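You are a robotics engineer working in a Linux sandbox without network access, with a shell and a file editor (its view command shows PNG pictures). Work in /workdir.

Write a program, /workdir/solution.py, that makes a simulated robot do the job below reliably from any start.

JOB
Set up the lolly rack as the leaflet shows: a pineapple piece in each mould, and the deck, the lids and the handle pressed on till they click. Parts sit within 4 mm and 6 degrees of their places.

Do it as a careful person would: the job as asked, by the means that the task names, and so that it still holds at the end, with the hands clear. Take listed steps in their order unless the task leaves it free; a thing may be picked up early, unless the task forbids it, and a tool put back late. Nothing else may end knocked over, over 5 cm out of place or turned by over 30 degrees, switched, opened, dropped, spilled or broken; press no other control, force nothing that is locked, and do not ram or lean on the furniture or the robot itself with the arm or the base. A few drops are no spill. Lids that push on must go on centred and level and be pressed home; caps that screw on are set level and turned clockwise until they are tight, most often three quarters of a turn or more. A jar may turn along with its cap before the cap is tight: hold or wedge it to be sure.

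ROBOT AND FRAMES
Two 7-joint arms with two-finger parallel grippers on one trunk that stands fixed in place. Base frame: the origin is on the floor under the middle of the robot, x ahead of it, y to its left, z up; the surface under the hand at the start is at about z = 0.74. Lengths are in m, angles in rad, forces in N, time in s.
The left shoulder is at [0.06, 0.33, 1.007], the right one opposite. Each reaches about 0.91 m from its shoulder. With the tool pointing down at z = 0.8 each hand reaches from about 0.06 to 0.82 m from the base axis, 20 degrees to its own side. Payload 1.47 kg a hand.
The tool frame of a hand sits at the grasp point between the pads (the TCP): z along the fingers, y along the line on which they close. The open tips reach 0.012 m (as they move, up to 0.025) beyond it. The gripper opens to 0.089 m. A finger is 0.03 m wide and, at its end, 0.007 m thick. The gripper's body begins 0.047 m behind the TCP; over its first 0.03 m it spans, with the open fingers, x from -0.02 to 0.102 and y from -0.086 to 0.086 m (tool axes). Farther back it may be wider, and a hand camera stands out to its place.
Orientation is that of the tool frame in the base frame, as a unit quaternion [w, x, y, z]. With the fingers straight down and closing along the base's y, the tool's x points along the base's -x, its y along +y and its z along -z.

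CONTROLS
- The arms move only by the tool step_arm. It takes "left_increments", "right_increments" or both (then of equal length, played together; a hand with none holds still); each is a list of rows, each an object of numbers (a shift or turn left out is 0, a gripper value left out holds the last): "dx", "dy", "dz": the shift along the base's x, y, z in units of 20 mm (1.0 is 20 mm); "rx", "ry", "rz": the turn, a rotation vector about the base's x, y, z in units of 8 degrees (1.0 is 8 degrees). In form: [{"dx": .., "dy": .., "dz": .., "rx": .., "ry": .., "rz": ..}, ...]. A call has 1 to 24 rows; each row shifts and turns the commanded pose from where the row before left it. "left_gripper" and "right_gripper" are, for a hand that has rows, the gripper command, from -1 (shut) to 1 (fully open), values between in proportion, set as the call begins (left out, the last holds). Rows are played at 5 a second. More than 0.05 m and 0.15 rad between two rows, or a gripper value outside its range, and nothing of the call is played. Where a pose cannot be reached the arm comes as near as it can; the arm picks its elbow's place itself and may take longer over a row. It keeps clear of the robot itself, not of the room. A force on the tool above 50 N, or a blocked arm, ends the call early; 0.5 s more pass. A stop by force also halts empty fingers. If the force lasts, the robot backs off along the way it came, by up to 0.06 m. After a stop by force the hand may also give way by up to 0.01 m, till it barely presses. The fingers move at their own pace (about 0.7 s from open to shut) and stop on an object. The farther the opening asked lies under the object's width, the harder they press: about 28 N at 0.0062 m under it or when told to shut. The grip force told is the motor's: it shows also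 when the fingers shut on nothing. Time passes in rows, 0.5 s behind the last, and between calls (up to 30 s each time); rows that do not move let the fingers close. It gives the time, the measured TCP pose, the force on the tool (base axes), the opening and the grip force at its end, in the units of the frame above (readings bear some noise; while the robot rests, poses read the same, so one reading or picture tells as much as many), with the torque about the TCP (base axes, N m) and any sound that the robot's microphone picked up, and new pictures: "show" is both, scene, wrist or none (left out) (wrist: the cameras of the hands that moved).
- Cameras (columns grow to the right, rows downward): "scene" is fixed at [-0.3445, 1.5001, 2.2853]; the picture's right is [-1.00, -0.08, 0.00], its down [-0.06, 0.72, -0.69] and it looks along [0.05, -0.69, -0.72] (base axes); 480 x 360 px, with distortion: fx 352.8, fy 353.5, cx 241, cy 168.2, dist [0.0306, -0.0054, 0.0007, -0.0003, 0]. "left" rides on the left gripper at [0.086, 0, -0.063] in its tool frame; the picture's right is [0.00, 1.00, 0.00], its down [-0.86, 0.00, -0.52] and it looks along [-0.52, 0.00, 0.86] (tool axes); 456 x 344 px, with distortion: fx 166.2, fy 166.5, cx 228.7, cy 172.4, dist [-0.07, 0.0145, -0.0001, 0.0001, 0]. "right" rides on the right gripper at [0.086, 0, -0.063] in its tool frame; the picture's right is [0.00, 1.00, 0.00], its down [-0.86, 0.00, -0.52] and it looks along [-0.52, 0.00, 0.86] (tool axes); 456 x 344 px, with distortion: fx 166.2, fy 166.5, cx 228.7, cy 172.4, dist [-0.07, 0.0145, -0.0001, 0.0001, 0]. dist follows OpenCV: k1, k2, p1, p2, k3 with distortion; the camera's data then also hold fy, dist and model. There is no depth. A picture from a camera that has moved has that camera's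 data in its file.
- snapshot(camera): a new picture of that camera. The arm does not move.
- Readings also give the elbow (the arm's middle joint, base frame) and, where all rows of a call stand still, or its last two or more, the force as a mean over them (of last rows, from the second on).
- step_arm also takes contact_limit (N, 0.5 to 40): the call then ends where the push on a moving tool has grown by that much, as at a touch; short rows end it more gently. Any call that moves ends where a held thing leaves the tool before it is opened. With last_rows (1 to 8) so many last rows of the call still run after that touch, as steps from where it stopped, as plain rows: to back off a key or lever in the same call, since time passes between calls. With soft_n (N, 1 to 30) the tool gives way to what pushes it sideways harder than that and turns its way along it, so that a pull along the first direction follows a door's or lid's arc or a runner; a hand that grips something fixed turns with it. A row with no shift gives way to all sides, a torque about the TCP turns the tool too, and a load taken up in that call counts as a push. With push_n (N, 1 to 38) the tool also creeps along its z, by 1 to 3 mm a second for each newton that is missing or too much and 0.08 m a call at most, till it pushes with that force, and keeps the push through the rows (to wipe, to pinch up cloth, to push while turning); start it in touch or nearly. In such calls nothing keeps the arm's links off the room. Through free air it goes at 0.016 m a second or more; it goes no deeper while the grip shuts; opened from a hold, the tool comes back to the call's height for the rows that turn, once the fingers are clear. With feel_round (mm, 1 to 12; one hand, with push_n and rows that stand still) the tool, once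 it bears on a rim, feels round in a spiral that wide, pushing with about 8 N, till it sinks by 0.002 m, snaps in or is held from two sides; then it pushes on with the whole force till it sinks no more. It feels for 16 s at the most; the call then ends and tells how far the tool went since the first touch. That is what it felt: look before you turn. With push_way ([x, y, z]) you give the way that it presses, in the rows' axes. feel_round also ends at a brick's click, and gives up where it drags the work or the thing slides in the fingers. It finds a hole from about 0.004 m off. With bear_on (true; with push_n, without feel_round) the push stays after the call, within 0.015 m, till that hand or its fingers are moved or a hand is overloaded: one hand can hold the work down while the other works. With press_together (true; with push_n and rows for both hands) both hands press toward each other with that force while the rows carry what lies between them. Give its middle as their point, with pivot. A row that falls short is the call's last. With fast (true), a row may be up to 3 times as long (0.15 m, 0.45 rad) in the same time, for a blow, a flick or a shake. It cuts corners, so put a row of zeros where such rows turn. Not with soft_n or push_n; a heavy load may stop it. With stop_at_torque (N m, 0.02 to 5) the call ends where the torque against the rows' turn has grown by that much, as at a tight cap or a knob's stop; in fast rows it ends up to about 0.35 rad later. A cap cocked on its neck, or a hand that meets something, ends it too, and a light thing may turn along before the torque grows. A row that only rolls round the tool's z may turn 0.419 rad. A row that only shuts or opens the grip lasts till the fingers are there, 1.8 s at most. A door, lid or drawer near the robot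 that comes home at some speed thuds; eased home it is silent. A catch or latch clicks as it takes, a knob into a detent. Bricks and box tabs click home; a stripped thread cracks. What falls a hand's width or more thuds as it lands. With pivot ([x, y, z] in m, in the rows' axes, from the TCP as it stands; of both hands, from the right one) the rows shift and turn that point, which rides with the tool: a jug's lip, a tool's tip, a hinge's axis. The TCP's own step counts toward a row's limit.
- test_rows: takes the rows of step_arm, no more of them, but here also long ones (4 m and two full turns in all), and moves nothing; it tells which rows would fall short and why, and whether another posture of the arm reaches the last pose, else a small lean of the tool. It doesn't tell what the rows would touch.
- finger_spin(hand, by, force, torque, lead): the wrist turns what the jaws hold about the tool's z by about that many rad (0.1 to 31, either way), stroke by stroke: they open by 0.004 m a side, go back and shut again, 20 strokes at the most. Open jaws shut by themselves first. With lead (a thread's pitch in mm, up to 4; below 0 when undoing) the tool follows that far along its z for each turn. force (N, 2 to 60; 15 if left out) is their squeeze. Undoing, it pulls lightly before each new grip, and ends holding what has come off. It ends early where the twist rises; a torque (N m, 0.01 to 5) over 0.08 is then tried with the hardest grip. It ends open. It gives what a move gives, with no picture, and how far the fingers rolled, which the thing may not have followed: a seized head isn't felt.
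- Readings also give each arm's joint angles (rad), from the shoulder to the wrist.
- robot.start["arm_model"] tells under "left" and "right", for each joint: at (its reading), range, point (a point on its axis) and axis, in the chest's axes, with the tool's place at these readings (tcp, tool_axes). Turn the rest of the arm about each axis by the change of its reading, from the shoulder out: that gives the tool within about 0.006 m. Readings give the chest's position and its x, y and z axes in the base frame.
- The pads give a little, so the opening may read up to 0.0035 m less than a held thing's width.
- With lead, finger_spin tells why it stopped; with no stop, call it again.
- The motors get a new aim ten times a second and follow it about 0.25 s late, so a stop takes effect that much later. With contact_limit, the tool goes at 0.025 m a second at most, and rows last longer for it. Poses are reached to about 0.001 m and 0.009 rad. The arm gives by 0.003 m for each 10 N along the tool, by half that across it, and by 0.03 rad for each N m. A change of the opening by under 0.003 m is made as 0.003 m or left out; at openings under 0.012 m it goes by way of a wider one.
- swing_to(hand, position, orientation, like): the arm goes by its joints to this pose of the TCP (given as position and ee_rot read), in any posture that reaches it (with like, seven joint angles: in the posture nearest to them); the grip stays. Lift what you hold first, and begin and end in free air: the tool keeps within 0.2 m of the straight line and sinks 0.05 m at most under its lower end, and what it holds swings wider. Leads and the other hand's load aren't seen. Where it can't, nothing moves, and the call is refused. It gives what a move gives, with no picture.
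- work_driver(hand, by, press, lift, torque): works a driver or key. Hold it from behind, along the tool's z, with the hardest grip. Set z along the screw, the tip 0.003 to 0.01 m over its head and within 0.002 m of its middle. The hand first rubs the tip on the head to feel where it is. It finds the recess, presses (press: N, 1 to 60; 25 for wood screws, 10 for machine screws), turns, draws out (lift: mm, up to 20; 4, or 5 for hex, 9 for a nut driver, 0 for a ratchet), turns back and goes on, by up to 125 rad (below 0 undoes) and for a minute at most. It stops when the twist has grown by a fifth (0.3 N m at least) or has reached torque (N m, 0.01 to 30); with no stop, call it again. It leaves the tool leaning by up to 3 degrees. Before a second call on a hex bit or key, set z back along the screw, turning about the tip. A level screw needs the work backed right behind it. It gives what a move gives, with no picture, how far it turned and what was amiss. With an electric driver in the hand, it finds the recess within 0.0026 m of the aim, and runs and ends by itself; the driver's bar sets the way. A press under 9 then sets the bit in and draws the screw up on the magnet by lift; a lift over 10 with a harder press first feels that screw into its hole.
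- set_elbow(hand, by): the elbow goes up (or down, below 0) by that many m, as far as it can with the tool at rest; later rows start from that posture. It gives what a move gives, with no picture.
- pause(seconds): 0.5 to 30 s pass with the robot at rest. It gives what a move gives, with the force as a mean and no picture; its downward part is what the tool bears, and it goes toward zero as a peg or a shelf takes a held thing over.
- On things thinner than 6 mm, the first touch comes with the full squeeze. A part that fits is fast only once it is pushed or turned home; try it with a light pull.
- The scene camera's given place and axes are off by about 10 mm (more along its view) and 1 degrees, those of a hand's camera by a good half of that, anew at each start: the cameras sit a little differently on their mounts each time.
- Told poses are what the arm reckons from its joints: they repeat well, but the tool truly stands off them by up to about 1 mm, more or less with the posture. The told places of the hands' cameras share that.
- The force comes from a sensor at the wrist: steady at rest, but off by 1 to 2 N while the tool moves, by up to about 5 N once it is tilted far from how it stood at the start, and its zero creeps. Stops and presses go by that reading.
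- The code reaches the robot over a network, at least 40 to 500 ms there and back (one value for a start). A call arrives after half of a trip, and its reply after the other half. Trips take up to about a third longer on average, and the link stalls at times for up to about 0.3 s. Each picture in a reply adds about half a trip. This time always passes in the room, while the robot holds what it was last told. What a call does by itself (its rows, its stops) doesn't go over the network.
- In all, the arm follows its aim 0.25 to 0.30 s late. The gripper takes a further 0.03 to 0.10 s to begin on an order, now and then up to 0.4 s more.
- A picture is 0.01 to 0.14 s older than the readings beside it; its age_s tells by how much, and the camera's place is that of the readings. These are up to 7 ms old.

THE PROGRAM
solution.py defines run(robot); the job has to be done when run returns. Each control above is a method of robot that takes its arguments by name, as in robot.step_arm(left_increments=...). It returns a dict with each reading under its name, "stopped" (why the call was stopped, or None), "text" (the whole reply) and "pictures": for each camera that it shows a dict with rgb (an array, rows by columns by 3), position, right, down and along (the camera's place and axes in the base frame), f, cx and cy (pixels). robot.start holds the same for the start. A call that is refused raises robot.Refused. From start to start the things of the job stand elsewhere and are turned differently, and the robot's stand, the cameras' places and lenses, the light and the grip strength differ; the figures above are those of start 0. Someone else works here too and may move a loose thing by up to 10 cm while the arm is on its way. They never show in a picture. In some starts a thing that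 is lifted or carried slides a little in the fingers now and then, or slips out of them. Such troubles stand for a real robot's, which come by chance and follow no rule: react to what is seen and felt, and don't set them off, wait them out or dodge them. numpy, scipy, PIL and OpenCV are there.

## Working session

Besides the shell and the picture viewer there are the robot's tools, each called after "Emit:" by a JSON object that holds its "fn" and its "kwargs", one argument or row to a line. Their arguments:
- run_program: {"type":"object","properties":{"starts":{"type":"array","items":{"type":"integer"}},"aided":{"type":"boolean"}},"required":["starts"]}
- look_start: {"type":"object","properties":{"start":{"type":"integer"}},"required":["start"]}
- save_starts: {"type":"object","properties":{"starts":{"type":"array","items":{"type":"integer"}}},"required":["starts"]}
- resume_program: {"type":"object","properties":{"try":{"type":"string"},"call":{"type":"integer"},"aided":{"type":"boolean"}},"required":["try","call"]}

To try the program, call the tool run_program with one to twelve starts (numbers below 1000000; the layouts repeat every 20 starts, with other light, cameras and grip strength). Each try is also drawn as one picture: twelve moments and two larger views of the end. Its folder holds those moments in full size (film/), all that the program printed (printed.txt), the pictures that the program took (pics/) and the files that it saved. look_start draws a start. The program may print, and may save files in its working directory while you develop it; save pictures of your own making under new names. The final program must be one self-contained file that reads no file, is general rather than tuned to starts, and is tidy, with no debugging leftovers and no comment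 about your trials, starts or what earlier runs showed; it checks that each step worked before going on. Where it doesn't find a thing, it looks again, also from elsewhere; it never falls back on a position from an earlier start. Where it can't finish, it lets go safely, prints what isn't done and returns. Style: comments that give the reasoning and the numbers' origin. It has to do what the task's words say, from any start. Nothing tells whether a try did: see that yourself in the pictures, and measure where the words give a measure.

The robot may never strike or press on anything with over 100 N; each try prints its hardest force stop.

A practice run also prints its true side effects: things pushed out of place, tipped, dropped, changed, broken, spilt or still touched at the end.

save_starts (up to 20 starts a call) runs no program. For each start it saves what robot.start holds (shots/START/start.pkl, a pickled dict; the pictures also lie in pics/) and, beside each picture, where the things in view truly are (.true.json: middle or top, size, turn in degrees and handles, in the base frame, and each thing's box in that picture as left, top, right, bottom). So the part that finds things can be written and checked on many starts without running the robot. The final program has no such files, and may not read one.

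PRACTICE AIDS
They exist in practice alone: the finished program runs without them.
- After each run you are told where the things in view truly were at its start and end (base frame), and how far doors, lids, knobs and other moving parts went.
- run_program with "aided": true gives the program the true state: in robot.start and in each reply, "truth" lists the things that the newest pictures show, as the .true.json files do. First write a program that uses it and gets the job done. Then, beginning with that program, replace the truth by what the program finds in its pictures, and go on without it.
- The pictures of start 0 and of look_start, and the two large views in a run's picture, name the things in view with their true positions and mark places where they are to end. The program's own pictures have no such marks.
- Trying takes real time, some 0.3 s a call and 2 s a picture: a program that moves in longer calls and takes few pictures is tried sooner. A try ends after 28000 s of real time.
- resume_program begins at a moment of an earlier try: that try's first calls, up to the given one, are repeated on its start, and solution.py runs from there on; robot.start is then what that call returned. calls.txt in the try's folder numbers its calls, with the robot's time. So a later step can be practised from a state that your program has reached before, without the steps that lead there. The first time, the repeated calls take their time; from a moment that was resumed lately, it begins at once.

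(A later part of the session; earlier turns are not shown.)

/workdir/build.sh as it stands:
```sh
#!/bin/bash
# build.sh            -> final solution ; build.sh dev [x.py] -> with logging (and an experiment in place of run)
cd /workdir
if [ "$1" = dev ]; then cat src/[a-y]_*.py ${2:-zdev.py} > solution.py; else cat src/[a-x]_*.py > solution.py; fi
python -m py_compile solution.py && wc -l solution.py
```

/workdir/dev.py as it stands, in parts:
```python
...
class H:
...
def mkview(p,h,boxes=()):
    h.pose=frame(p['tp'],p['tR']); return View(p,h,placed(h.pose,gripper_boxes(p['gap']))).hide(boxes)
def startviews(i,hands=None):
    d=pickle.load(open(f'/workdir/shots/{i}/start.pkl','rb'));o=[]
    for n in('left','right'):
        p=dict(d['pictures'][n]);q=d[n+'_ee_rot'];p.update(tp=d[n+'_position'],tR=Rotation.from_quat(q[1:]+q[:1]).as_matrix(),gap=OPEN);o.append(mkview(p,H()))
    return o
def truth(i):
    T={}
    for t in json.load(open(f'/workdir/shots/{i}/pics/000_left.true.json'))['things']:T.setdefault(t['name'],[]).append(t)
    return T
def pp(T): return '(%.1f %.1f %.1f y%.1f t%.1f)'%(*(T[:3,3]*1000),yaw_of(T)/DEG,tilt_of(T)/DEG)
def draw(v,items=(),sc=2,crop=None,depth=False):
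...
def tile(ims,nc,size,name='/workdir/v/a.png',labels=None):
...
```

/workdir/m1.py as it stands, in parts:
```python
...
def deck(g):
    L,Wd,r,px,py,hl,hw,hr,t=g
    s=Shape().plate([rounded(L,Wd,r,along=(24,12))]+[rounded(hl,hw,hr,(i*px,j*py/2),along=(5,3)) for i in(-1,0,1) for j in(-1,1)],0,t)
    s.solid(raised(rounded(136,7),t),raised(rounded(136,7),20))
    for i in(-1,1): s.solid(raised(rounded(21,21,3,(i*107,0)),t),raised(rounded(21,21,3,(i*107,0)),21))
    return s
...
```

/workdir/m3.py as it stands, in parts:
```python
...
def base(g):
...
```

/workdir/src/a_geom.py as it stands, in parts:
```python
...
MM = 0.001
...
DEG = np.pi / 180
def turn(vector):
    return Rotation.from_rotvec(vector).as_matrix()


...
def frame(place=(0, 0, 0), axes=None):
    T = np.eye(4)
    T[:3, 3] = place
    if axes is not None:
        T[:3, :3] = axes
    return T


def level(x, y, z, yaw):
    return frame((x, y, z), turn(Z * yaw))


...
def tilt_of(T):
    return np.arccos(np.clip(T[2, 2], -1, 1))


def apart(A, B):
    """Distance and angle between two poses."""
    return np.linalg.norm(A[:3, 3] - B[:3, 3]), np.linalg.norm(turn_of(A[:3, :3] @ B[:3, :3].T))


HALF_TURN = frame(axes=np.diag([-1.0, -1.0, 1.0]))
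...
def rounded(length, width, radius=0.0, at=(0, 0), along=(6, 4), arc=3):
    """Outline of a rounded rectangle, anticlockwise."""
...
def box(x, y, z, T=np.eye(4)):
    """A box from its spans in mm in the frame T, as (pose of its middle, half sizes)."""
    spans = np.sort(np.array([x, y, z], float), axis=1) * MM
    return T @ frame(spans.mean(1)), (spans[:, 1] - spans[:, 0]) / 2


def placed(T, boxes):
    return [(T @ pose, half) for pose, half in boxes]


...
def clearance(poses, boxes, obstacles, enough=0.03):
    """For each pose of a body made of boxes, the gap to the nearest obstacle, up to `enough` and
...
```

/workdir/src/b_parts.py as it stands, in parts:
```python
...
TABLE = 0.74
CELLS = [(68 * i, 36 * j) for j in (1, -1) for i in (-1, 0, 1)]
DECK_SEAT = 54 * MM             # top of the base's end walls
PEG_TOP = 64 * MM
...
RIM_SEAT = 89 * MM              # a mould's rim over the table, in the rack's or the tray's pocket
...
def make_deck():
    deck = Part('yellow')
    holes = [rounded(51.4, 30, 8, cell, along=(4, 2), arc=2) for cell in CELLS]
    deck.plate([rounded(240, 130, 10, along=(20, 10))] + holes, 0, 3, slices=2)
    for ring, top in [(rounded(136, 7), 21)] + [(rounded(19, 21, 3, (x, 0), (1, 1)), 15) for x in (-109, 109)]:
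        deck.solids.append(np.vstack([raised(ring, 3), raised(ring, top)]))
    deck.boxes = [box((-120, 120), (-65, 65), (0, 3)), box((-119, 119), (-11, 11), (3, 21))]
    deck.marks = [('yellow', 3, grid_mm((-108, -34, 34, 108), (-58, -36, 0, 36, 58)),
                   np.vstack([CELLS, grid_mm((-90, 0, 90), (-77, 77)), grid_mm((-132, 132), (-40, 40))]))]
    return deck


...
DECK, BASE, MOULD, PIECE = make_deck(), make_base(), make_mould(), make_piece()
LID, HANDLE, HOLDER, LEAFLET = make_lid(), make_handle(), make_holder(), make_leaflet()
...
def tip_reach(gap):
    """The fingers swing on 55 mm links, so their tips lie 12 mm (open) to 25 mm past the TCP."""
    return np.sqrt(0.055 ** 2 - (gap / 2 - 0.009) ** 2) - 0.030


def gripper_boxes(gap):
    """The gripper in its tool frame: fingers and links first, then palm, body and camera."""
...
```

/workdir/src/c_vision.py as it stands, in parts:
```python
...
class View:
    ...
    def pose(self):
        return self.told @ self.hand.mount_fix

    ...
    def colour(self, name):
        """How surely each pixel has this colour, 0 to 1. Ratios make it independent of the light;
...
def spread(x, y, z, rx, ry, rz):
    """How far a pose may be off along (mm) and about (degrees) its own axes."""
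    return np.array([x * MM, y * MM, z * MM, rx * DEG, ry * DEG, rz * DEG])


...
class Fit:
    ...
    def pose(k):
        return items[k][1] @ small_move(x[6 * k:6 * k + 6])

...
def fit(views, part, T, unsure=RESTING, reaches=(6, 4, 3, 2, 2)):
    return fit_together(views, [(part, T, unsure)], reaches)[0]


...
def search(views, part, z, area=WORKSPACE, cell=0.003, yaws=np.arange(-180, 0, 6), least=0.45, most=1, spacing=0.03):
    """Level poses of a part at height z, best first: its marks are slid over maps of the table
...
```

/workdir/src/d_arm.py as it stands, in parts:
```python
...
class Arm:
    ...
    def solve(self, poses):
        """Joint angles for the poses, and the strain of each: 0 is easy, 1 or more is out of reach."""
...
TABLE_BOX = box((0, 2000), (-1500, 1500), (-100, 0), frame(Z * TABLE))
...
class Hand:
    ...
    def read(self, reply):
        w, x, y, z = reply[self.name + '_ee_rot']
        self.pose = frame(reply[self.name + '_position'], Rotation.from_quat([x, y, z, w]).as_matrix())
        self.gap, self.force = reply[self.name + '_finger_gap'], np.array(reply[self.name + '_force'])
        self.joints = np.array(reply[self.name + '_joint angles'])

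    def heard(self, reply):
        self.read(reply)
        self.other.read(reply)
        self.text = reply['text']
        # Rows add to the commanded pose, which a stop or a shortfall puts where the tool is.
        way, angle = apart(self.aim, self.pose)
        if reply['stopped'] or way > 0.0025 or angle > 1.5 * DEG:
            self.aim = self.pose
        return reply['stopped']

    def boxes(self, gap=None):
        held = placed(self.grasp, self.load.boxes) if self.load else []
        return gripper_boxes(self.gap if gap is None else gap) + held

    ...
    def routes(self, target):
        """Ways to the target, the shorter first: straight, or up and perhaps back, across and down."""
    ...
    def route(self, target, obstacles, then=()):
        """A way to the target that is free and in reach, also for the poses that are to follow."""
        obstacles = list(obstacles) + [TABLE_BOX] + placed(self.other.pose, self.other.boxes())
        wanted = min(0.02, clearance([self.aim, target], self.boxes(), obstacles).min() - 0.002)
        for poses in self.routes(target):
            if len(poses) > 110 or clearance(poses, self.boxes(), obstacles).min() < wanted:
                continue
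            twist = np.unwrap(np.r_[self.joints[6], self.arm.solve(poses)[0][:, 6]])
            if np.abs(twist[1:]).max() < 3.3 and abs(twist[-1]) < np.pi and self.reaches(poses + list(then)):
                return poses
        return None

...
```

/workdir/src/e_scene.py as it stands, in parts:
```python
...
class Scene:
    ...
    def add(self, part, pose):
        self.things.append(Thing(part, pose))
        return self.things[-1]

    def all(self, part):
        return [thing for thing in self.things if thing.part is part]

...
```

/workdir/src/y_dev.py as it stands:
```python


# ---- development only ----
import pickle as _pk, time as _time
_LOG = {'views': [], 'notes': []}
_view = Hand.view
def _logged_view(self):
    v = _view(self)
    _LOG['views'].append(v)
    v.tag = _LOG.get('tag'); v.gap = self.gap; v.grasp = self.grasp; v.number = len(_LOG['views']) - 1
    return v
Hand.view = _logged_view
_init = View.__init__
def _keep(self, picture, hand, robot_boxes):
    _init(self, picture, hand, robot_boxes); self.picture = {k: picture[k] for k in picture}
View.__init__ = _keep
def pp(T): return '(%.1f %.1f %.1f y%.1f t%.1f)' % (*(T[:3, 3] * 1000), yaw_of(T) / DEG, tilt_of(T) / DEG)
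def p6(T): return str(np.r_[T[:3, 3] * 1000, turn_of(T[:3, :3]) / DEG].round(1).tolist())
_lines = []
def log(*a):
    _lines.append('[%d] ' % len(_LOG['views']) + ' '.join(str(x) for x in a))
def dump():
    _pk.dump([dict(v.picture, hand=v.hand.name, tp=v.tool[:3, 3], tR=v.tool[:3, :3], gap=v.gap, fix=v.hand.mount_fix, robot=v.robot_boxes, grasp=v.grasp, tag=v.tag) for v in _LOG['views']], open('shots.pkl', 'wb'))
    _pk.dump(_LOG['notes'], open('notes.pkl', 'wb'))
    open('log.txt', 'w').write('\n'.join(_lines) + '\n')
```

View /workdir/runs/007_start2/film.png

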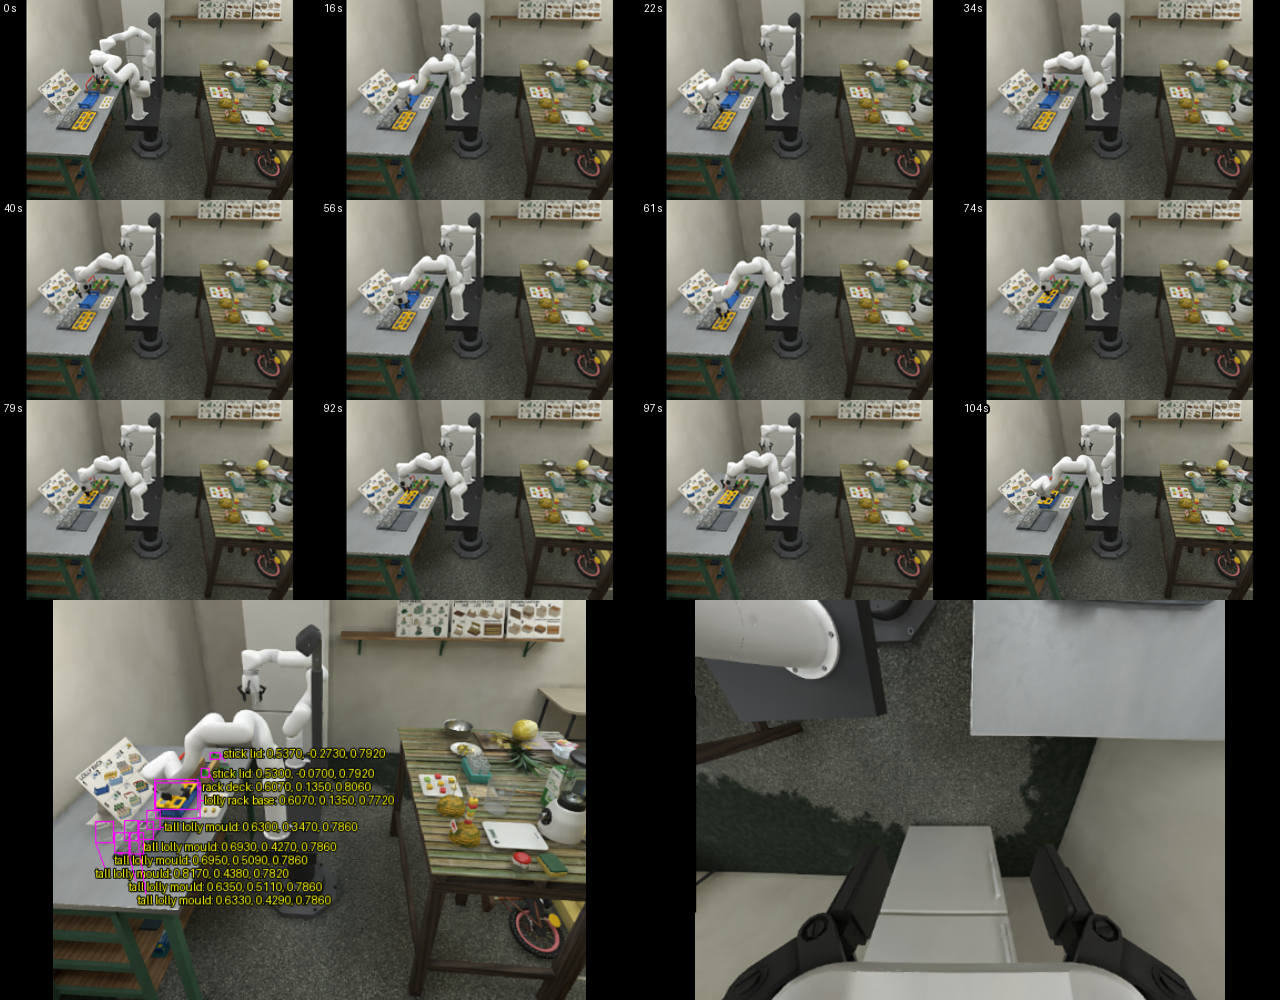

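```bash
cd /workdir && grep -n 'heard\|^\[' runs/007_start2/log.txt | cut -c1-120; tail -32 runs/007_start0/log.txt | cut -c1-200; cat runs/007_start0/calls.txt | cut -c1-150 | head -70
```

```text
1:[7] cal [1.3, 0.1, 10.9, 0.4, 0.4, 0.4] [('(534.9 432.0 744.3 y-91.7 t0.1)', np.float64(0.92), 1032), ('(606.3 134.6 7
2:[7] time 34.58920669555664 2.231647958
3:[7] gap 0.008 [-0.3  0.   0.1]
4:[7] lifted 0.008 [-0.2  0.  -0.9]
5:[8] in hand [-0.6, 0.2, 30.0, -179.9, 0.7, -0.3] [0.3, -0.1, 30.5, 180.0, -0.2, 0.3] 0.8640776699029126 89
6:[9] in hand [-0.1, -0.2, 30.6, 180.0, -0.2, 0.2] 0.7475728155339806 77
7:[9] touch stopped in row 9 (left hand): the force on the tool changed by as much as was asked; the commanded pose now 
28:[10] push 10 None [0.5, -0.7, -2.4, 0.1, 0.1, -0.0] [-4.3  0.2  8.4] clock: 79.2
50:[10] push 20 None [0.6, -0.7, -2.3, 0.1, 0.0, -0.0] [-8.4  2.  19.1] clock: 81.6
72:[10] push 30 None [0.7, -0.7, -2.2, 0.2, 0.1, -0.0] [-13.8   3.6  29.1] clock: 84.0
94:[10] push 38 None [0.5, -0.3, -1.3, 0.1, 0.0, -0.0] [-19.7   5.6  36.6] clock: 86.3
116:heard: snap
117:[14] deck on base [-0.3, 0.2, 55.9, -0.0, -0.1, -0.1] 0.9742710120068611
118:[14] time 89.00728750228882 2.878965871
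right_finger_gap: 0.0888
right_grip_force: 0.1
right_joint angles: [0.023, -0.607, -0.417, 2.208, -0.232, 1.501, -1.881]
right_elbow: [-0.0669, -0.3541, 1.275]
left joints allow a turn about the tool's z of: [2.443, -5.061]
chest position: [-0.0008, -0.0002, 1.0069]
chest axes: [[1.0, 0.0, 0.0009], [0.0, 1.0, 0.0001], [-0.0009, -0.0001, 1.0]]
[10] push 38 None [0.5, -0.7, -2.1, 0.3, -0.0, 0.2] [-18.1   4.3  37.7] clock: 83.1
left_position: [0.5475, 0.2222, 0.8252]
left_ee_rot: [0.003, 0.719, -0.695, 0.003]
left_force: [-18.1, 4.3, 37.7]
left_mean force: [-17.67, 4.33, 36.06]
left_ft_torque: [0.12, 0.38, 0.07]
left_finger_gap: 0.0081
left_grip_force: 27.9
left_joint angles: [0.033, 0.302, 0.188, 2.105, -0.07, 0.74, -1.272]
left_elbow: [0.1961, 0.316, 1.2709]
right_position: [0.3291, -0.5001, 1.0798]
right_ee_rot: [0.0, 0.707, 0.707, 0.001]
right_force: [0.0, -0.3, -0.2]
right_mean force: [0.05, -0.26, -0.16]
right_ft_torque: [0.06, 0.0, -0.01]
right_finger_gap: 0.0888
right_grip_force: 0.1
right_joint angles: [0.023, -0.607, -0.417, 2.208, -0.232, 1.501, -1.881]
right_elbow: [-0.0669, -0.3541, 1.275]
left joints allow a turn about the tool's z of: [2.443, -5.061]
chest position: [-0.001, -0.0003, 1.0069]
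chest axes: [[1.0, 0.0, 0.0011], [0.0, 1.0, 0.0002], [-0.0011, -0.0002, 1.0]]
heard: snap
[14] deck on base [0.3, 0.8, 56.1, 0.1, -0.0, -0.2] 0.975
[14] time 85.27849292755127 2.889411318
1 0.5 s test_rows
2 4.6 s step_arm
3 5.0 s test_rows
4 10.6 s step_arm
5 16.2 s step_arm
6 17.2 s step_arm
7 17.5 s snapshot
8 18.0 s test_rows
9 21.9 s step_arm
10 22.1 s snapshot
11 22.6 s test_rows
12 26.5 s step_arm
13 26.8 s snapshot
14 27.3 s test_rows
15 31.2 s step_arm
16 31.4 s snapshot
17 31.9 s test_rows
18 35.0 s step_arm
19 36.4 s step_arm
20 36.7 s snapshot
21 37.2 s test_rows
22 41.0 s step_arm
23 41.3 s snapshot
24 41.8 s test_rows
25 45.6 s step_arm
26 45.9 s snapshot
27 47.9 s step_arm
28 48.2 s test_rows
29 53.9 s step_arm
30 54.9 s step_arm
31 57.3 s step_arm
32 59.6 s step_arm
33 61.0 s step_arm
34 64.5 s step_arm
35 64.7 s snapshot
36 65.2 s test_rows
37 68.2 s step_arm
38 68.5 s snapshot
39 70.5 s step_arm
40 72.9 s step_arm
41 73.2 s snapshot
42 75.8 s step_arm
43 78.2 s step_arm
44 80.6 s step_arm
45 83.1 s step_arm
46 83.3 s snapshot
47 85.5 s step_arm
48 88.2 s step_arm
49 90.5 s step_arm
50 92.1 s step_arm
51 92.5 s test_rows
52 94.3 s step_arm
53 94.6 s snapshot
54 95.1 s test_rows
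55 97.1 s step_arm
56 97.4 s snapshot
57 98.0 s test_rows
58 100.6 s step_arm
59 100.9 s snapshot
```

```bash
cd /workdir
cat > solution.py <<'E'
def run(robot):
    print([k for k in robot.start if k not in ('text',)][-8:])
    for n in (10, 20, 25, 30, 33, 36, 38):
        r = robot.step_arm(left_increments=[{}]*8, push_n=n, soft_n=2)
        print(n, r['stopped'], r['left_position'], r['left_ee_rot'], r['left_force'], r['left_ft_torque'], r.get('heard'), r['clock'])
E
```

```text
(no output)
```

Emit:
{"fn": "resume_program", "kwargs": {
  "try": "007_start0",
  "call": 40
}}

```text
start 0: the program ran to its end; ended at 90 s after 7 calls; force stops 0; side effects: set deck is still touched; picture: runs/008_start0/film.png
truly, at the start (base frame, m): lolly rack base middle [0.547, 0.223, 0.772], turned -88.0 degrees; tall lolly mould middle [0.637, 0.594, 0.786], turned -90.0 degrees; pineapple piece middle [0.367, 0.257, 0.752], turned -89.0 degrees; tall lolly mould middle [0.637, 0.512, 0.786], turned -90.0 degrees; pineapple piece middle [0.367, 0.195, 0.752], turned 97.0 degrees; tall lolly mould middle [0.696, 0.548, 0.782], turned 56.0 degrees; pineapple piece middle [0.368, 0.14, 0.752], turned -98.0 degrees; tall lolly mould middle [0.577, 0.594, 0.786], turned -90.0 degrees; pineapple piece middle [0.409, 0.259, 0.752], turned 98.0 degrees; tall lolly mould middle [0.577, 0.512, 0.786], turned -90.0 degrees; pineapple piece middle [0.409, 0.195, 0.752], turned -91.0 degrees; tall lolly mould middle [0.577, 0.43, 0.786], turned -90.0 degrees; pineapple piece middle [0.41, 0.139, 0.752], turned 86.0 degrees; rack deck middle [0.479, 0.512, 0.754], turned -90.0 degrees; stick lid middle [0.57, -0.007, 0.792], turned -85.0 degrees; stick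 lid middle [0.537, -0.146, 0.763], turned -152.0 degrees
truly, at the end (base frame, m): lolly rack base middle [0.547, 0.223, 0.772], turned -88.0 degrees; tall lolly mould middle [0.637, 0.594, 0.786], turned -90.0 degrees; pineapple piece middle [0.367, 0.257, 0.752], turned -89.0 degrees; tall lolly mould middle [0.637, 0.512, 0.786], turned -90.0 degrees; pineapple piece middle [0.367, 0.195, 0.752], turned 97.0 degrees; tall lolly mould middle [0.696, 0.548, 0.782], turned 56.0 degrees; pineapple piece middle [0.368, 0.14, 0.752], turned -98.0 degrees; tall lolly mould middle [0.577, 0.594, 0.786], turned -90.0 degrees; pineapple piece middle [0.409, 0.259, 0.752], turned 98.0 degrees; tall lolly mould middle [0.577, 0.512, 0.786], turned -90.0 degrees; pineapple piece middle [0.409, 0.195, 0.752], turned -91.0 degrees; tall lolly mould middle [0.577, 0.43, 0.786], turned -90.0 degrees; pineapple piece middle [0.41, 0.139, 0.752], turned 86.0 degrees; rack deck middle [0.547, 0.223, 0.806], turned -88.0 degrees; stick lid middle [0.57, -0.007, 0.792], turned -85.0 degrees; stick lid middle [0.537, -0.146, 0.763], turned -152.0 degrees
['right_joint angles', 'right_elbow', "left joints allow a turn about the tool's z of", 'chest position', 'chest axes', 'stopped in row 8 (left hand)', 'pictures', 'arm_model']
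10 None [0.5478, 0.2221, 0.8263] [0.003, 0.719, -0.695, 0.002] [-1.1, -0.6, 9.2] [0.15, 0.12, 0.1] None 75.3
20 None [0.5477, 0.2221, 0.8261] [0.001, 0.719, -0.695, 0.004] [-1.2, 0.4, 18.0] [0.22, 0.02, 0.01] None 77.8
25 None [0.5476, 0.2221, 0.8261] [0.0, 0.719, -0.695, 0.005] [-0.5, 0.3, 23.5] [0.15, 0.12, 0.06] None 80.3
30 None [0.5476, 0.222, 0.8259] [-0.001, 0.719, -0.695, 0.007] [-1.6, 0.7, 28.3] [0.18, 0.17, 0.04] None 82.7
33 None [0.547, 0.2224, 0.8253] [-0.002, 0.719, -0.695, 0.008] [-1.0, 0.0, 31.3] [0.15, 0.15, 0.01] snap 85.1
36 None [0.547, 0.2224, 0.8252] [-0.003, 0.719, -0.695, 0.009] [-0.8, 0.1, 34.2] [0.17, 0.19, 0.08] None 87.5
38 None [0.5469, 0.2224, 0.8252] [-0.003, 0.719, -0.695, 0.01] [-0.6, 0.5, 37.2] [0.15, 0.16, 0.01] None 90.0
```

```bash
cd /workdir && cat > t4.py <<'E'
from dev import *
for i in range(20):
    T=truth(i); d=T['rack deck'][0]; b=T['lolly rack base'][0]
    s='%2d base %s %d deck %s %d |'%(i,b['centre'][:2],b['yaw'],d['centre'][:2],d['yaw'])
    for m in T['tall lolly mould']:
        if m['foot_top_z'][0]<.743 or m['tilt']: 
            c=np.array(m['centre'][:2]); az=np.degrees(np.arctan2(c[1]-.33,c[0]-.06))
            s+=' (%.3f %.3f) rel(%d %d) r%.2f yaw-az %d t%d;'%(*c,*((c-d['centre'][:2])*1000),np.linalg.norm(c-(.06,.33)),(m['yaw']-az+90)%180-90,m['tilt'])
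    print(s, len(T['tall lolly mould']))
E
python t4.py
cat > t5.py <<'E'
from dev import *
cal=pickle.load(open('cal004.pkl','rb'))
ims=[]
for st in (0,2,8):
    sh=pickle.load(open(f'runs/004_start{st}/shots.pkl','rb'));T=truth(st)
    h=H(cal[st]); V0=startviews(st); Lf=search(V0,LEAFLET,TABLE,cell=.006,yaws=np.arange(-120,-59,4),least=.2)[0]
    V=[mkview(sh[i],h,placed(Lf,LEAFLET.boxes)) for i in (0,2,4,6)]
    t0=time.time()
    P=search(V,MOULD,TABLE+.087,area=((.4,1),(.2,.8)),cell=.002,least=.15,most=10)
    t1=time.time()
    for p in P:
        f=fit(V,MOULD,p,spread(5,5,4,1,1,10),reaches=(4,3,2,2))
        m=min(T['tall lolly mould'],key=lambda m:np.linalg.norm(f.pose[:2,3]-m['centre'][:2]))
        print(st,pp(f.pose),'%.2f %d'%(f.support,f.count),(f.pose[:2,3]-m['centre'][:2])*1000,m['yaw'],m['foot_top_z'][1])
    print(t1-t0,time.time()-t1)
    ims+=[draw(v,[(MOULD,p) for p in P],1.3) for v in V[:2]]+[cv2.cvtColor((V[1].colour('rim')*255).astype('u1')[::-1,::-1],8)]
tile(ims,3,(593,447))
E
python t5.py
```

```text
 0 base [0.547, 0.223] -88 deck [0.479, 0.512] -90 | (0.696 0.548) rel(216 36) r0.67 yaw-az 37 t0; 6
 1 base [0.662, 0.159] -93 deck [0.58, 0.45] -90 | (0.847 0.468) rel(267 18) r0.80 yaw-az -4 t0; 6
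 2 base [0.606, 0.134] -93 deck [0.535, 0.432] -92 | (0.817 0.438) rel(281 6) r0.76 yaw-az 26 t0; 6
 3 base [0.546, 0.034] -92 deck [0.48, 0.35] -90 | (0.701 0.311) rel(220 -38) r0.64 yaw-az -76 t0; 6
 4 base [0.647, 0.127] -90 deck [0.58, 0.4] -90 | (0.880 0.397) rel(300 -3) r0.82 yaw-az 11 t0; 6
 5 base [0.589, 0.225] -87 deck [0.535, 0.527] -88 | (0.845 0.558) rel(309 31) r0.82 yaw-az 35 t0; 6
 6 base [0.601, 0.136] -86 deck [0.53, 0.45] -90 | (0.783 0.491) rel(253 40) r0.74 yaw-az -28 t0; 6
 7 base [0.551, 0.2] -88 deck [0.48, 0.5] -90 | (0.776 0.470) rel(296 -30) r0.73 yaw-az 49 t0; 6
 8 base [0.509, 0.149] -89 deck [0.435, 0.442] -90 | (0.754 0.435) rel(319 -7) r0.70 yaw-az -36 t0; 6
 9 base [0.606, 0.212] -89 deck [0.53, 0.5] -90 | (0.784 0.511) rel(254 11) r0.75 yaw-az 75 t0; (0.844 0.552) rel(313 52) r0.81 yaw-az -76 t0; 6
10 base [0.658, 0.14] -90 deck [0.58, 0.45] -90 | (0.880 0.443) rel(300 -7) r0.83 yaw-az 68 t0; (0.808 0.463) rel(228 13) r0.76 yaw-az -20 t0; 6
11 base [0.512, 0.201] -92 deck [0.43, 0.5] -90 | (0.684 0.509) rel(254 9) r0.65 yaw-az 51 t0; 6
12 base [0.543, 0.253] -100 deck [0.48, 0.55] -90 | (0.794 0.666) rel(314 115) r0.81 yaw-az 48 t0; 6
13 base [0.512, 0.149] -92 deck [0.432, 0.454] -90 | (0.685 0.464) rel(253 10) r0.64 yaw-az -4 t0; 6
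14 base [0.636, 0.217] -91 deck [0.58, 0.5] -90 | (0.899 0.521) rel(319 21) r0.86 yaw-az 85 t0; 6
15 base [0.559, 0.1] -97 deck [0.48, 0.4] -90 | (0.703 0.426) rel(222 25) r0.65 yaw-az 41 t0; 6
16 base [0.576, 0.14] -91 deck [0.53, 0.45] -90 | (0.786 0.534) rel(256 84) r0.75 yaw-az 84 t0; 6
17 base [0.451, 0.097] -87 deck [0.38, 0.4] -90 | (0.599 0.458) rel(218 57) r0.55 yaw-az -6 t0; (0.686 0.342) rel(306 -57) r0.63 yaw-az 63 t0; 6
18 base [0.6, 0.203] -98 deck [0.53, 0.5] -90 | (0.833 0.498) rel(302 -2) r0.79 yaw-az -26 t0; (0.837 0.581) rel(306 80) r0.82 yaw-az 72 t0; 6
19 base [0.582, 0.255] -91 deck [0.53, 0.55] -90 | (0.847 0.666) rel(316 115) r0.86 yaw-az 5 t0; (0.821 0.495) rel(290 -55) r0.78 yaw-az -26 t0; 6
0 (636.9 511.8 828.0 y-89.9 t0.6) 1.00 156 [-0.1 -0.2] -90.0 0.829
0 (636.7 594.0 827.8 y-89.8 t0.7) 0.98 139 [-0.3  0. ] -90.0 0.829
0 (576.9 429.6 828.1 y-89.6 t0.7) 1.00 147 [-0.1 -0.4] -90.0 0.829
0 (576.8 511.7 828.1 y-90.0 t0.6) 1.00 166 [-0.2 -0.3] -90.0 0.829
0 (576.6 593.9 828.1 y-89.7 t0.5) 1.00 126 [-0.4 -0.1] -90.0 0.829
0 (695.9 548.0 823.9 y-124.6 t0.6) 0.97 100 [-0.1 -0. ] 56.0 0.825
0 (606.6 594.3 828.2 y-89.7 t0.3) 0.49 68 [29.6  0.3] -90.0 0.829
0 (606.6 512.6 828.3 y-89.9 t0.8) 0.57 90 [29.6  0.6] -90.0 0.829
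0 (716.6 361.0 827.2 y-11.2 t0.2) 0.38 17 [139.6 -69. ] -90.0 0.829
0 (645.3 552.5 829.2 y-179.4 t0.6) 0.30 50 [ 8.3 40.5] -90.0 0.829
0.08261227607727051 0.15044212341308594
2 (692.5 427.1 829.1 y-91.9 t0.6) 1.00 156 [-0.5  0.1] -92.0 0.829
2 (630.2 347.2 828.9 y-91.3 t0.7) 1.00 149 [0.2 0.2] -92.0 0.829
2 (635.1 510.8 829.0 y-91.9 t0.4) 1.00 126 [ 0.1 -0.2] -92.0 0.829
2 (632.7 429.1 829.0 y-91.8 t0.7) 1.00 168 [-0.3  0.1] -92.0 0.829
2 (694.9 508.9 829.3 y-92.2 t0.8) 1.00 155 [-0.1 -0.1] -92.0 0.829
2 (662.5 429.1 829.2 y-91.8 t0.7) 0.55 87 [29.5  0.1] -92.0 0.829
2 (664.9 508.0 829.3 y-91.7 t0.6) 0.52 74 [-30.1  -1. ] -92.0 0.829
2 (622.6 388.4 829.9 y179.2 t0.2) 0.30 44 [-10.4 -40.6] -92.0 0.829
2 (731.9 249.1 829.0 y-137.6 t0.5) 0.40 21 [101.9 -97.9] -92.0 0.829
2 (628.7 469.5 829.9 y179.1 t0.3) 0.32 46 [-4.3 40.5] -92.0 0.829
0.08011722564697266 0.13768219947814941
8 (593.0 524.8 829.6 y-89.9 t0.5) 1.00 112 [-0.   0.8] -90.0 0.829
8 (533.0 442.8 829.4 y-90.1 t0.6) 1.00 164 [-0.   0.8] -90.0 0.829
8 (592.9 442.8 829.6 y-90.2 t0.5) 1.00 156 [-0.1  0.8] -90.0 0.829
8 (532.9 524.8 829.5 y-89.9 t0.5) 1.00 126 [-0.1  0.8] -90.0 0.829
8 (592.8 360.8 829.6 y-89.8 t0.5) 1.00 138 [-0.2  0.8] -90.0 0.829
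8 (563.0 444.6 829.5 y-90.1 t0.8) 0.55 88 [-30.    2.6] -90.0 0.829
8 (562.9 523.8 829.5 y-89.4 t0.3) 0.51 63 [29.9 -0.2] -90.0 0.829
8 (598.3 401.9 830.7 y179.6 t0.1) 0.27 34 [  5.3 -40.1] -90.0 0.829
8 (604.0 483.0 831.5 y-179.7 t0.5) 0.30 44 [ 11. -41.] -90.0 0.829
8 (527.7 483.3 830.6 y-179.7 t0.4) 0.31 45 [ -5.3 -40.7] -90.0 0.829
0.07505941390991211 0.15533161163330078
```

View /workdir/v/a.png

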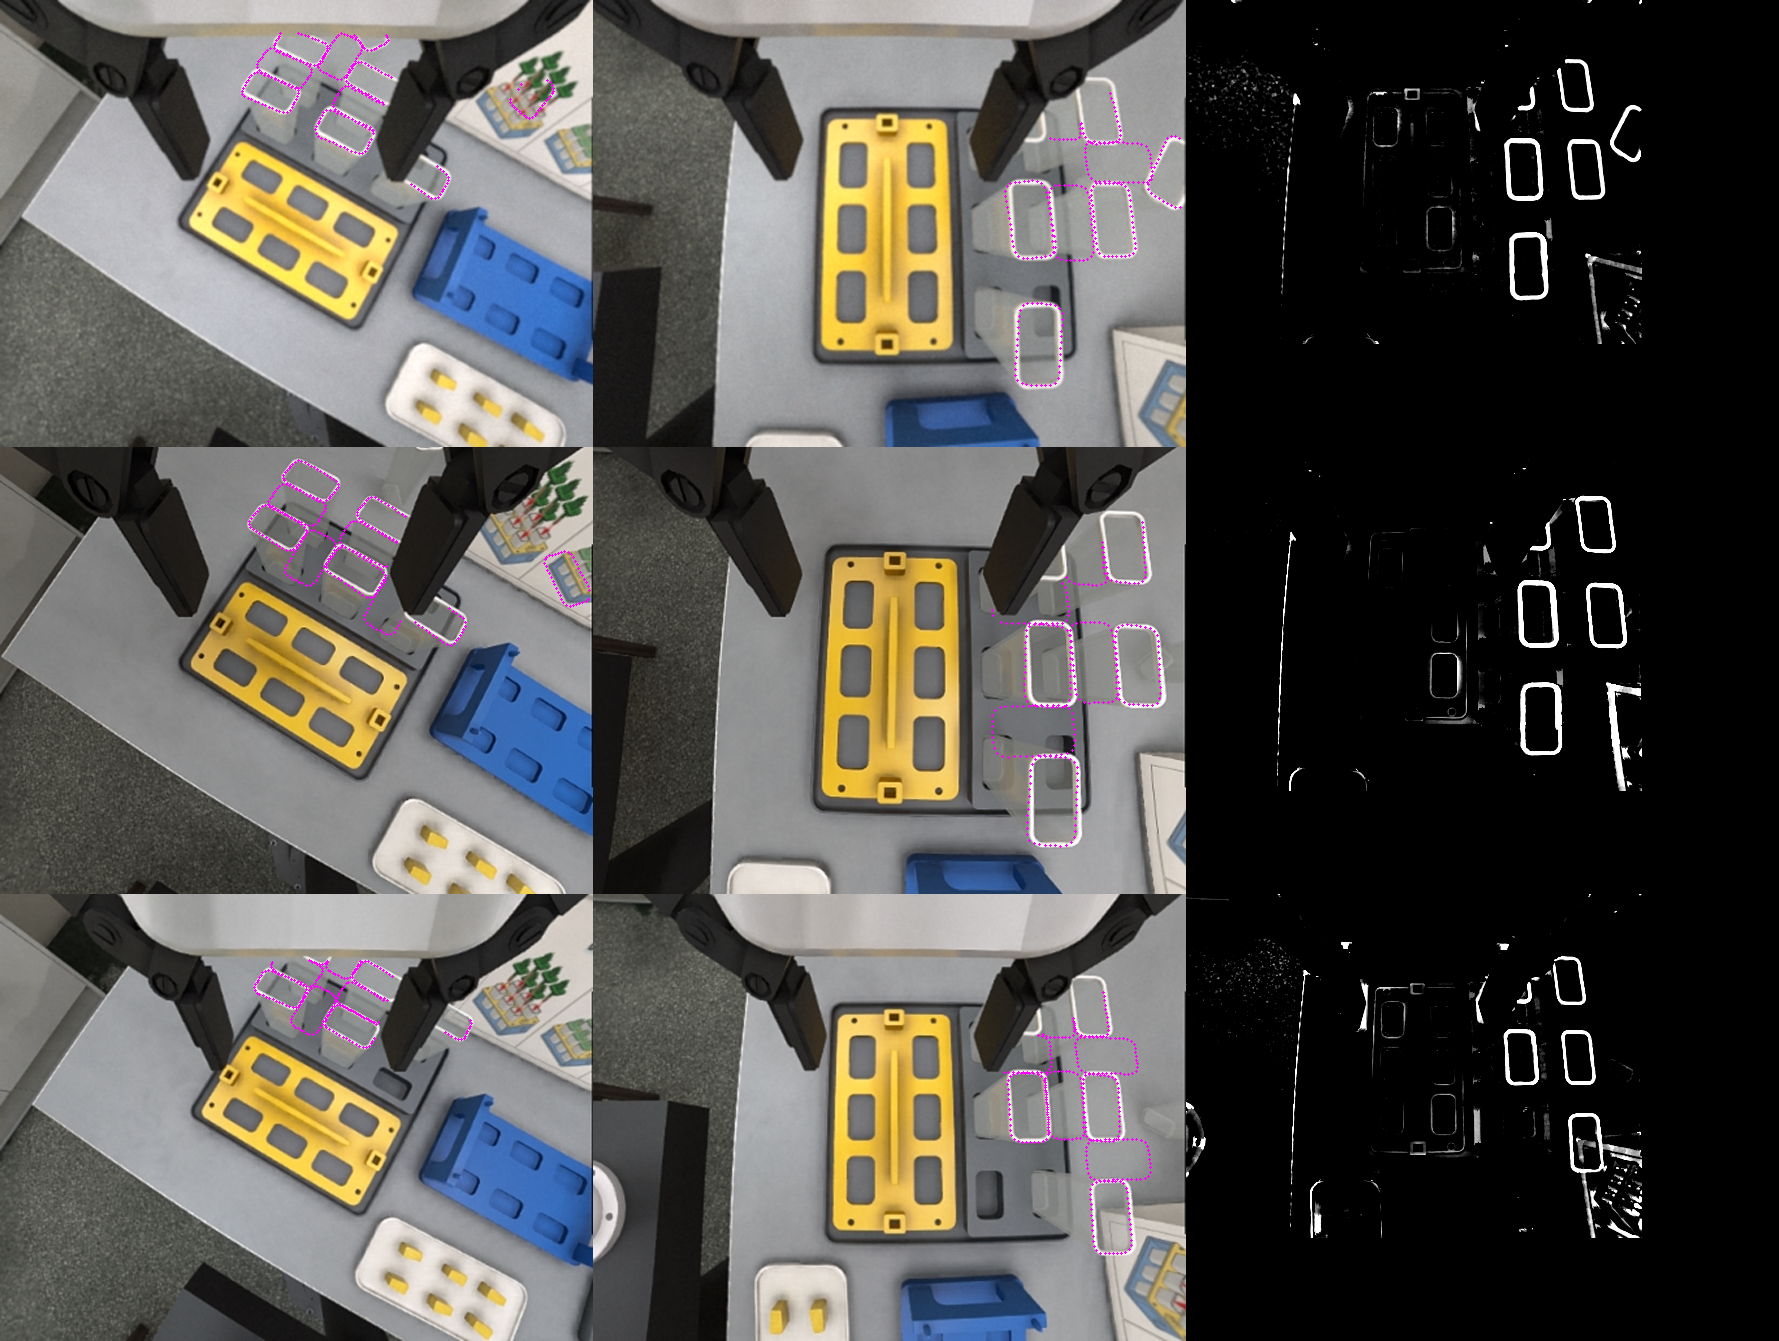

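```bash
cd /workdir && python - <<'E'
s=open('src/d_arm.py').read()
s=s.replace("""        wanted = min(0.02, clearance([self.aim, target], self.boxes(), obstacles).min() - 0.002)
        for poses in self.routes(target):
            if len(poses) > 110 or clearance(poses, self.boxes(), obstacles).min() < wanted:
                continue
""","""        ends = np.array([self.aim, target])
        at_ends = clearance(ends, self.boxes(), obstacles) - 0.002
        for poses in self.routes(target):
            # 20 mm of room are kept, but for the last bit at an end that has less.
            away = np.linalg.norm(np.array(poses)[:, None, :3, 3] - ends[:, :3, 3], axis=-1)
            wanted = np.minimum((at_ends + 0.15 * away).min(1), 0.02)
            if len(poses) > 110 or (clearance(poses, self.boxes(), obstacles) < wanted).any():
                continue
""")
s=s.replace("        self.text = reply['text']\n","        self.sound = reply.get('heard') or ''\n        self.text = reply['text']\n")
s=s.replace("        self.joints = np","        self.squeeze = reply[self.name + '_grip_force']\n        self.joints = np")
open('src/d_arm.py','w').write(s)
s=open('src/b_parts.py').read()
s=s.replace("DECK_SEAT = 54 * MM ","DECK_SEAT = 56 * MM ")
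open('src/b_parts.py','w').write(s)
E
cat > src/f_grasp.py <<'E'


# ------------------------------------------------------------------------------------------------
# Choosing grasps
# ------------------------------------------------------------------------------------------------

class Grips:
    """Tool poses, in a part's frame, that pinch the same two faces: the fingertips go `depth` past
    each of the points, coming along `way` turned about the closing axis by each of the angles."""

    def __init__(self, points, closing, way, angles, width, depth, spare, cost=0.0):
        self.width, self.opening = width * MM, (width + 2 * spare) * MM
        poses, costs = [], []
        for point in np.atleast_2d(points) * MM:
            for angle in angles:
                z = turn(closing * angle * DEG) @ way
                for y in (closing, -closing):
                    poses.append(frame(point + z * (depth * MM - tip_reach(self.width)), np.c_[np.cross(y, z), y, z]))
                    costs.append(cost + 0.6 * (min(abs(angle), 90) / 45) ** 2)
        self.poses, self.costs = np.array(poses), np.array(costs)


def backed(poses, by):
    return poses @ frame(-Z * by)


def lifted(poses, by):
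    return frame(Z * by) @ poses


HOVER = 0.05
TILTS = range(-60, 61, 10)
DECK.grips = [Grips((0, 0, 21), Y, -Z, (0,), 8, 15.5, 12)]
MOULD.grips = [Grips((0, 0, -1), Y, -Z, TILTS, 32, 14, 6), Grips((0, 0, -1), X, -Z, TILTS, 54, 14, 6, cost=0.5)]
PIECE.grips = [Grips((0, 0, 16), X, -Z, (0,), 24, 11, 7)]
# How far each part is lifted straight out of its place, and lowered straight into the rack.
DECK.rise, MOULD.rise, PIECE.rise = 0.04, 0.1, 0.03


def effort(hand, poses, grips, obstacles, rise, own=()):
    """What it costs a hand to pinch or let go at these poses; infinite where it cannot."""
    strain = np.max([hand.arm.solve(p)[1] for p in (poses, backed(poses, HOVER), lifted(poses, rise))], 0)
    obstacles = obstacles + [TABLE_BOX]
    opened, shut = gripper_boxes(grips.opening), gripper_boxes(grips.width)
    room = np.min([clearance(backed(poses, by), opened, obstacles + list(own), 0.008) for by in (0, 0.012, 0.028, HOVER)] +
                  [clearance(lifted(poses, by), shut, obstacles, 0.008) for by in (0, 0.015, 0.04)], 0)
    return np.where((strain < 0.97) & (room > 0.001), 1.5 * strain ** 2 + 2 * (1 - room / 0.008) ** 2, np.inf)


class Plan:
    def __init__(self, cost, hand, thing, grips, grasp, goal):
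        self.cost, self.hand, self.thing, self.grips, self.grasp, self.goal = cost, hand, thing, grips, grasp, goal


def plans(scene, hand, thing, goals):
    """Ways for one hand to take a thing to one of the goals, the best first."""
    part, others, found = thing.part, scene.obstacles(thing), []
    for grips in part.grips:
        taking = grips.costs + effort(hand, thing.pose @ grips.poses, grips, others, part.rise, thing.boxes)
        able = np.flatnonzero(np.isfinite(taking))
        if not len(able):
            continue
        twins = [T for goal in goals for T in (goal, goal @ HALF_TURN)]
        poses = np.vstack([T @ grips.poses[able] for T in twins])
        leaving = effort(hand, poses, grips, others, part.rise).reshape(len(twins), -1)
        for j, k in np.argwhere(np.isfinite(leaving)):
            turning = 0.15 * apart(thing.pose, twins[j])[1]
            found.append(Plan(taking[able[k]] + leaving[j, k] + turning, hand, thing, grips, grips.poses[able[k]], twins[j]))
    return sorted(found, key=lambda plan: plan.cost)
E
cat > t6.py <<'E'
from dev import *
def tscene(i):
    class R: start=pickle.load(open(f'shots/{i}/start.pkl','rb'))
    s=Scene(R);T=truth(i);V=startviews(i)
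    s.leaflet=s.add(LEAFLET,search(V,LEAFLET,TABLE,cell=.006,yaws=np.arange(-120,-59,4),least=.2)[0])
    b=T['lolly rack base'][0];s.base=s.add(BASE,level(*b['centre'][:2],TABLE,b['yaw']*DEG));s.deck=s.add(DECK,lifted(s.base.pose,DECK_SEAT))
    for m in T['tall lolly mould']: s.add(MOULD,level(*m['centre'][:2],m['foot_top_z'][1],m['yaw']*DEG))
    for m in T['pineapple piece']: s.add(PIECE,level(*m['centre'][:2],m['foot_top_z'][0],m['yaw']*DEG))
    return s
if __name__=='__main__':
  for i in range(20):
    s=tscene(i);cells=[s.base.pose@frame((x*MM,y*MM,RIM_SEAT)) for x,y in CELLS];o='%2d'%i;t0=time.time()
    todo=sorted(s.all(MOULD),key=lambda m:-np.linalg.norm(m.pose[:2,3]-(.06,.33)))
    while todo:
        for m in todo:
            P=plans(s,s.left,m,cells)
            if P:break
        else: o+=' FAIL %s'%[pp(m.pose) for m in todo];break
        p=P[0];todo.remove(m);o+=' %s%s%d/%.1f'%('L' if m.pose[2,3]<.827 else '','y' if p.grips.width<.04 else 'x',180-tilt_of(p.grasp)/DEG,p.cost)
        m.pose=p.goal;cells=[c for c in cells if apart(c,p.goal)[0]>.01]
    print(o,'%.1fs'%(time.time()-t0))
E
python t6.py
```

```text
 0 Lx9/1.7 x9/0.7 x0/0.6 x0/0.6 FAIL ['(577.0 512.0 829.0 y-90.0 t0.0)', '(577.0 430.0 829.0 y-90.0 t0.0)'] 0.7s
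 1 x20/0.8 x20/0.8 x9/0.7 x9/0.7 FAIL ['(847.0 468.0 825.0 y5.0 t0.0)', '(678.0 368.0 829.0 y-90.0 t0.0)'] 1.0s
 2 Lx50/3.4 x9/0.7 x9/0.7 x0/0.6 FAIL ['(633.0 429.0 829.0 y-92.0 t0.0)', '(630.0 347.0 829.0 y-92.0 t0.0)'] 0.8s
 3 Lx9/0.7 x0/0.6 x0/0.6 x9/0.7 FAIL ['(578.0 268.0 829.0 y-90.0 t0.0)', '(578.0 350.0 829.0 y-90.0 t0.0)'] 0.8s
 4 x20/0.7 x20/0.7 x9/0.7 x0/0.7 FAIL ['(880.0 397.0 825.0 y16.0 t0.0)', '(678.0 318.0 829.0 y-90.0 t0.0)'] 1.0s
 5 x20/0.7 x9/0.7 x9/0.7 x0/0.6 FAIL ['(845.0 558.0 825.0 y-128.0 t0.0)', '(636.0 448.0 829.0 y-88.0 t0.0)'] 1.0s
 6 Lx39/2.1 x9/0.7 x9/0.7 FAIL ['(628.0 532.0 829.0 y-90.0 t0.0)', '(628.0 450.0 829.0 y-90.0 t0.0)', '(628.0 368.0 829.0 y-90.0 t0.0)'] 0.8s
 7 Lx30/1.1 x9/0.7 FAIL ['(638.0 500.0 829.0 y-90.0 t0.0)', '(578.0 582.0 829.0 y-90.0 t0.0)', '(578.0 500.0 829.0 y-90.0 t0.0)', '(578.0 418.0 829.0 y-90.0 t0.0)'] 0.9s
 8 Lx20/1.3 x0/0.6 x0/0.6 x0/0.6 FAIL ['(533.0 524.0 829.0 y-90.0 t0.0)', '(533.0 442.0 829.0 y-90.0 t0.0)'] 0.8s
 9 Lx50/1.6 Lx30/0.9 x20/0.7 FAIL ['(688.0 500.0 829.0 y-90.0 t0.0)', '(628.0 582.0 829.0 y-90.0 t0.0)', '(628.0 500.0 829.0 y-90.0 t0.0)'] 0.7s
10 Lx39/2.1 x30/0.9 FAIL ['(808.0 463.0 825.0 y-10.0 t0.0)', '(738.0 450.0 829.0 y-90.0 t0.0)', '(678.0 532.0 829.0 y-90.0 t0.0)', '(678.0 450.0 829.0 y-90.0 t0.0)'] 0.7s
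11 Lx9/0.7 x0/0.6 x0/0.6 x0/0.6 FAIL ['(528.0 500.0 829.0 y-90.0 t0.0)', '(528.0 418.0 829.0 y-90.0 t0.0)'] 0.9s
12 Lx50/2.2 x9/0.7 x0/0.7 FAIL ['(578.0 632.0 829.0 y-90.0 t0.0)', '(638.0 468.0 829.0 y-90.0 t0.0)', '(578.0 550.0 829.0 y-90.0 t0.0)'] 0.8s
13 Lx9/1.0 x0/0.6 x0/0.6 x0/0.6 FAIL ['(531.0 536.0 829.0 y-90.0 t0.0)', '(530.0 454.0 829.0 y-90.0 t0.0)'] 0.8s
14 Lx50/2.4 x30/0.9 x20/0.7 FAIL ['(738.0 418.0 829.0 y-90.0 t0.0)', '(678.0 582.0 829.0 y-90.0 t0.0)', '(678.0 500.0 829.0 y-90.0 t0.0)'] 0.7s
15 Lx9/0.8 x0/0.6 x0/0.6 x0/0.6 FAIL ['(578.0 400.0 829.0 y-90.0 t0.0)', '(578.0 318.0 829.0 y-90.0 t0.0)'] 0.8s
16 Lx30/0.9 x9/0.7 x9/0.7 FAIL ['(688.0 368.0 829.0 y-90.0 t0.0)', '(628.0 532.0 829.0 y-90.0 t0.0)', '(628.0 450.0 829.0 y-90.0 t0.0)'] 0.6s
17 Lx20/0.9 x0/0.6 Lx0/0.9 x0/0.6 FAIL ['(478.0 482.0 829.0 y-90.0 t0.0)', '(478.0 400.0 829.0 y-90.0 t0.0)'] 0.8s
18 Lx39/1.7 x9/0.9 x9/0.7 FAIL ['(833.0 498.0 825.0 y-14.0 t0.0)', '(628.0 582.0 829.0 y-90.0 t0.0)', '(628.0 500.0 829.0 y-90.0 t0.0)'] 0.8s
19 x20/0.8 x9/0.7 x9/0.7 x0/0.6 FAIL ['(847.0 666.0 825.0 y29.0 t0.0)', '(821.0 495.0 825.0 y-14.0 t0.0)'] 1.3s
```

```bash
cd /workdir && python - <<'E'
s=open('src/b_parts.py').read()
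s=s.replace("""    deck.boxes = [box((-120, 120), (-65, 65), (0, 3)), box((-119, 119), (-11, 11), (3, 21))]
""","""    deck.boxes = [box((-120, 120), (-65, 65), (0, 3)), box((-68, 68), (-4, 4), (3, 21))]
    deck.boxes += [box((99 * side, 119 * side), (-11, 11), (3, 15)) for side in (-1, 1)]
""").replace("rounded(136, 7), 21","rounded(136, 8), 21")
open('src/b_parts.py','w').write(s)
s=open('src/f_grasp.py').read()
s=s.replace("TILTS, 32, 14, 6)","TILTS, 32, 12, 5)").replace("TILTS, 54, 14, 6, cost=0.5)","TILTS, 54, 12, 6, cost=1.5)")
open('src/f_grasp.py','w').write(s)
E
python t6.py
```

```text
 0 Ly20/1.0 y9/0.8 y0/0.8 y0/0.8 y0/0.8 y0/0.8 0.8s
 1 Ly39/1.6 x20/1.8 x20/1.8 y9/1.0 y0/0.9 y9/1.4 0.7s
 2 Ly39/1.6 y20/1.1 y9/1.0 y0/0.8 y0/0.8 y9/0.9 0.7s
 3 Ly9/1.0 y0/0.8 y0/0.8 y0/0.8 y0/0.8 y9/0.8 0.8s
 4 Ly50/1.9 x20/1.7 x20/1.7 y9/0.9 y0/0.9 y9/1.1 0.7s
 5 Ly50/2.5 y30/1.5 y9/1.3 y9/0.8 y0/0.8 y0/0.8 0.7s
 6 Ly30/1.3 y9/1.2 y9/1.0 y0/0.8 y0/0.8 y9/0.8 0.8s
 7 Ly39/1.4 y9/0.8 y0/0.8 y0/0.8 y0/0.8 y0/0.8 0.9s
 8 Ly20/1.1 y0/0.8 y0/0.8 y0/0.8 y0/0.8 y0/0.8 0.8s
 9 Lx50/2.5 Lx30/1.9 y20/1.2 y9/1.1 y9/0.8 y0/0.8 0.6s
10 Lx50/3.1 Ly30/1.4 x20/1.8 x20/1.7 y9/1.0 y9/1.5 0.6s
11 Ly9/0.9 y0/0.8 y0/0.8 y0/0.8 y0/0.8 y0/0.8 0.9s
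12 Ly50/2.7 y20/0.9 y9/0.8 y0/0.8 y0/0.8 y0/0.8 0.8s
13 Ly9/1.0 y0/0.8 y0/0.8 y0/0.8 y0/0.8 y0/0.8 0.9s
14 Lx50/3.3 x30/1.9 x20/1.7 x20/1.7 y9/1.3 y9/1.1 0.6s
15 Ly9/0.9 y0/0.8 y0/0.8 y0/0.8 y0/0.8 y0/0.8 0.8s
16 Lx30/1.9 y20/1.1 y9/1.0 y0/0.9 y0/0.8 y0/0.8 0.6s
17 Ly9/1.3 Ly0/1.0 y0/0.8 y0/0.8 y0/0.8 y0/0.8 0.7s
18 Lx50/2.7 Ly39/1.7 y30/1.2 y9/1.1 y9/0.8 y0/0.8 0.6s
19 Ly50/2.6 Ly39/1.5 y30/1.4 y9/1.3 y9/0.9 y0/0.8 0.6s
```

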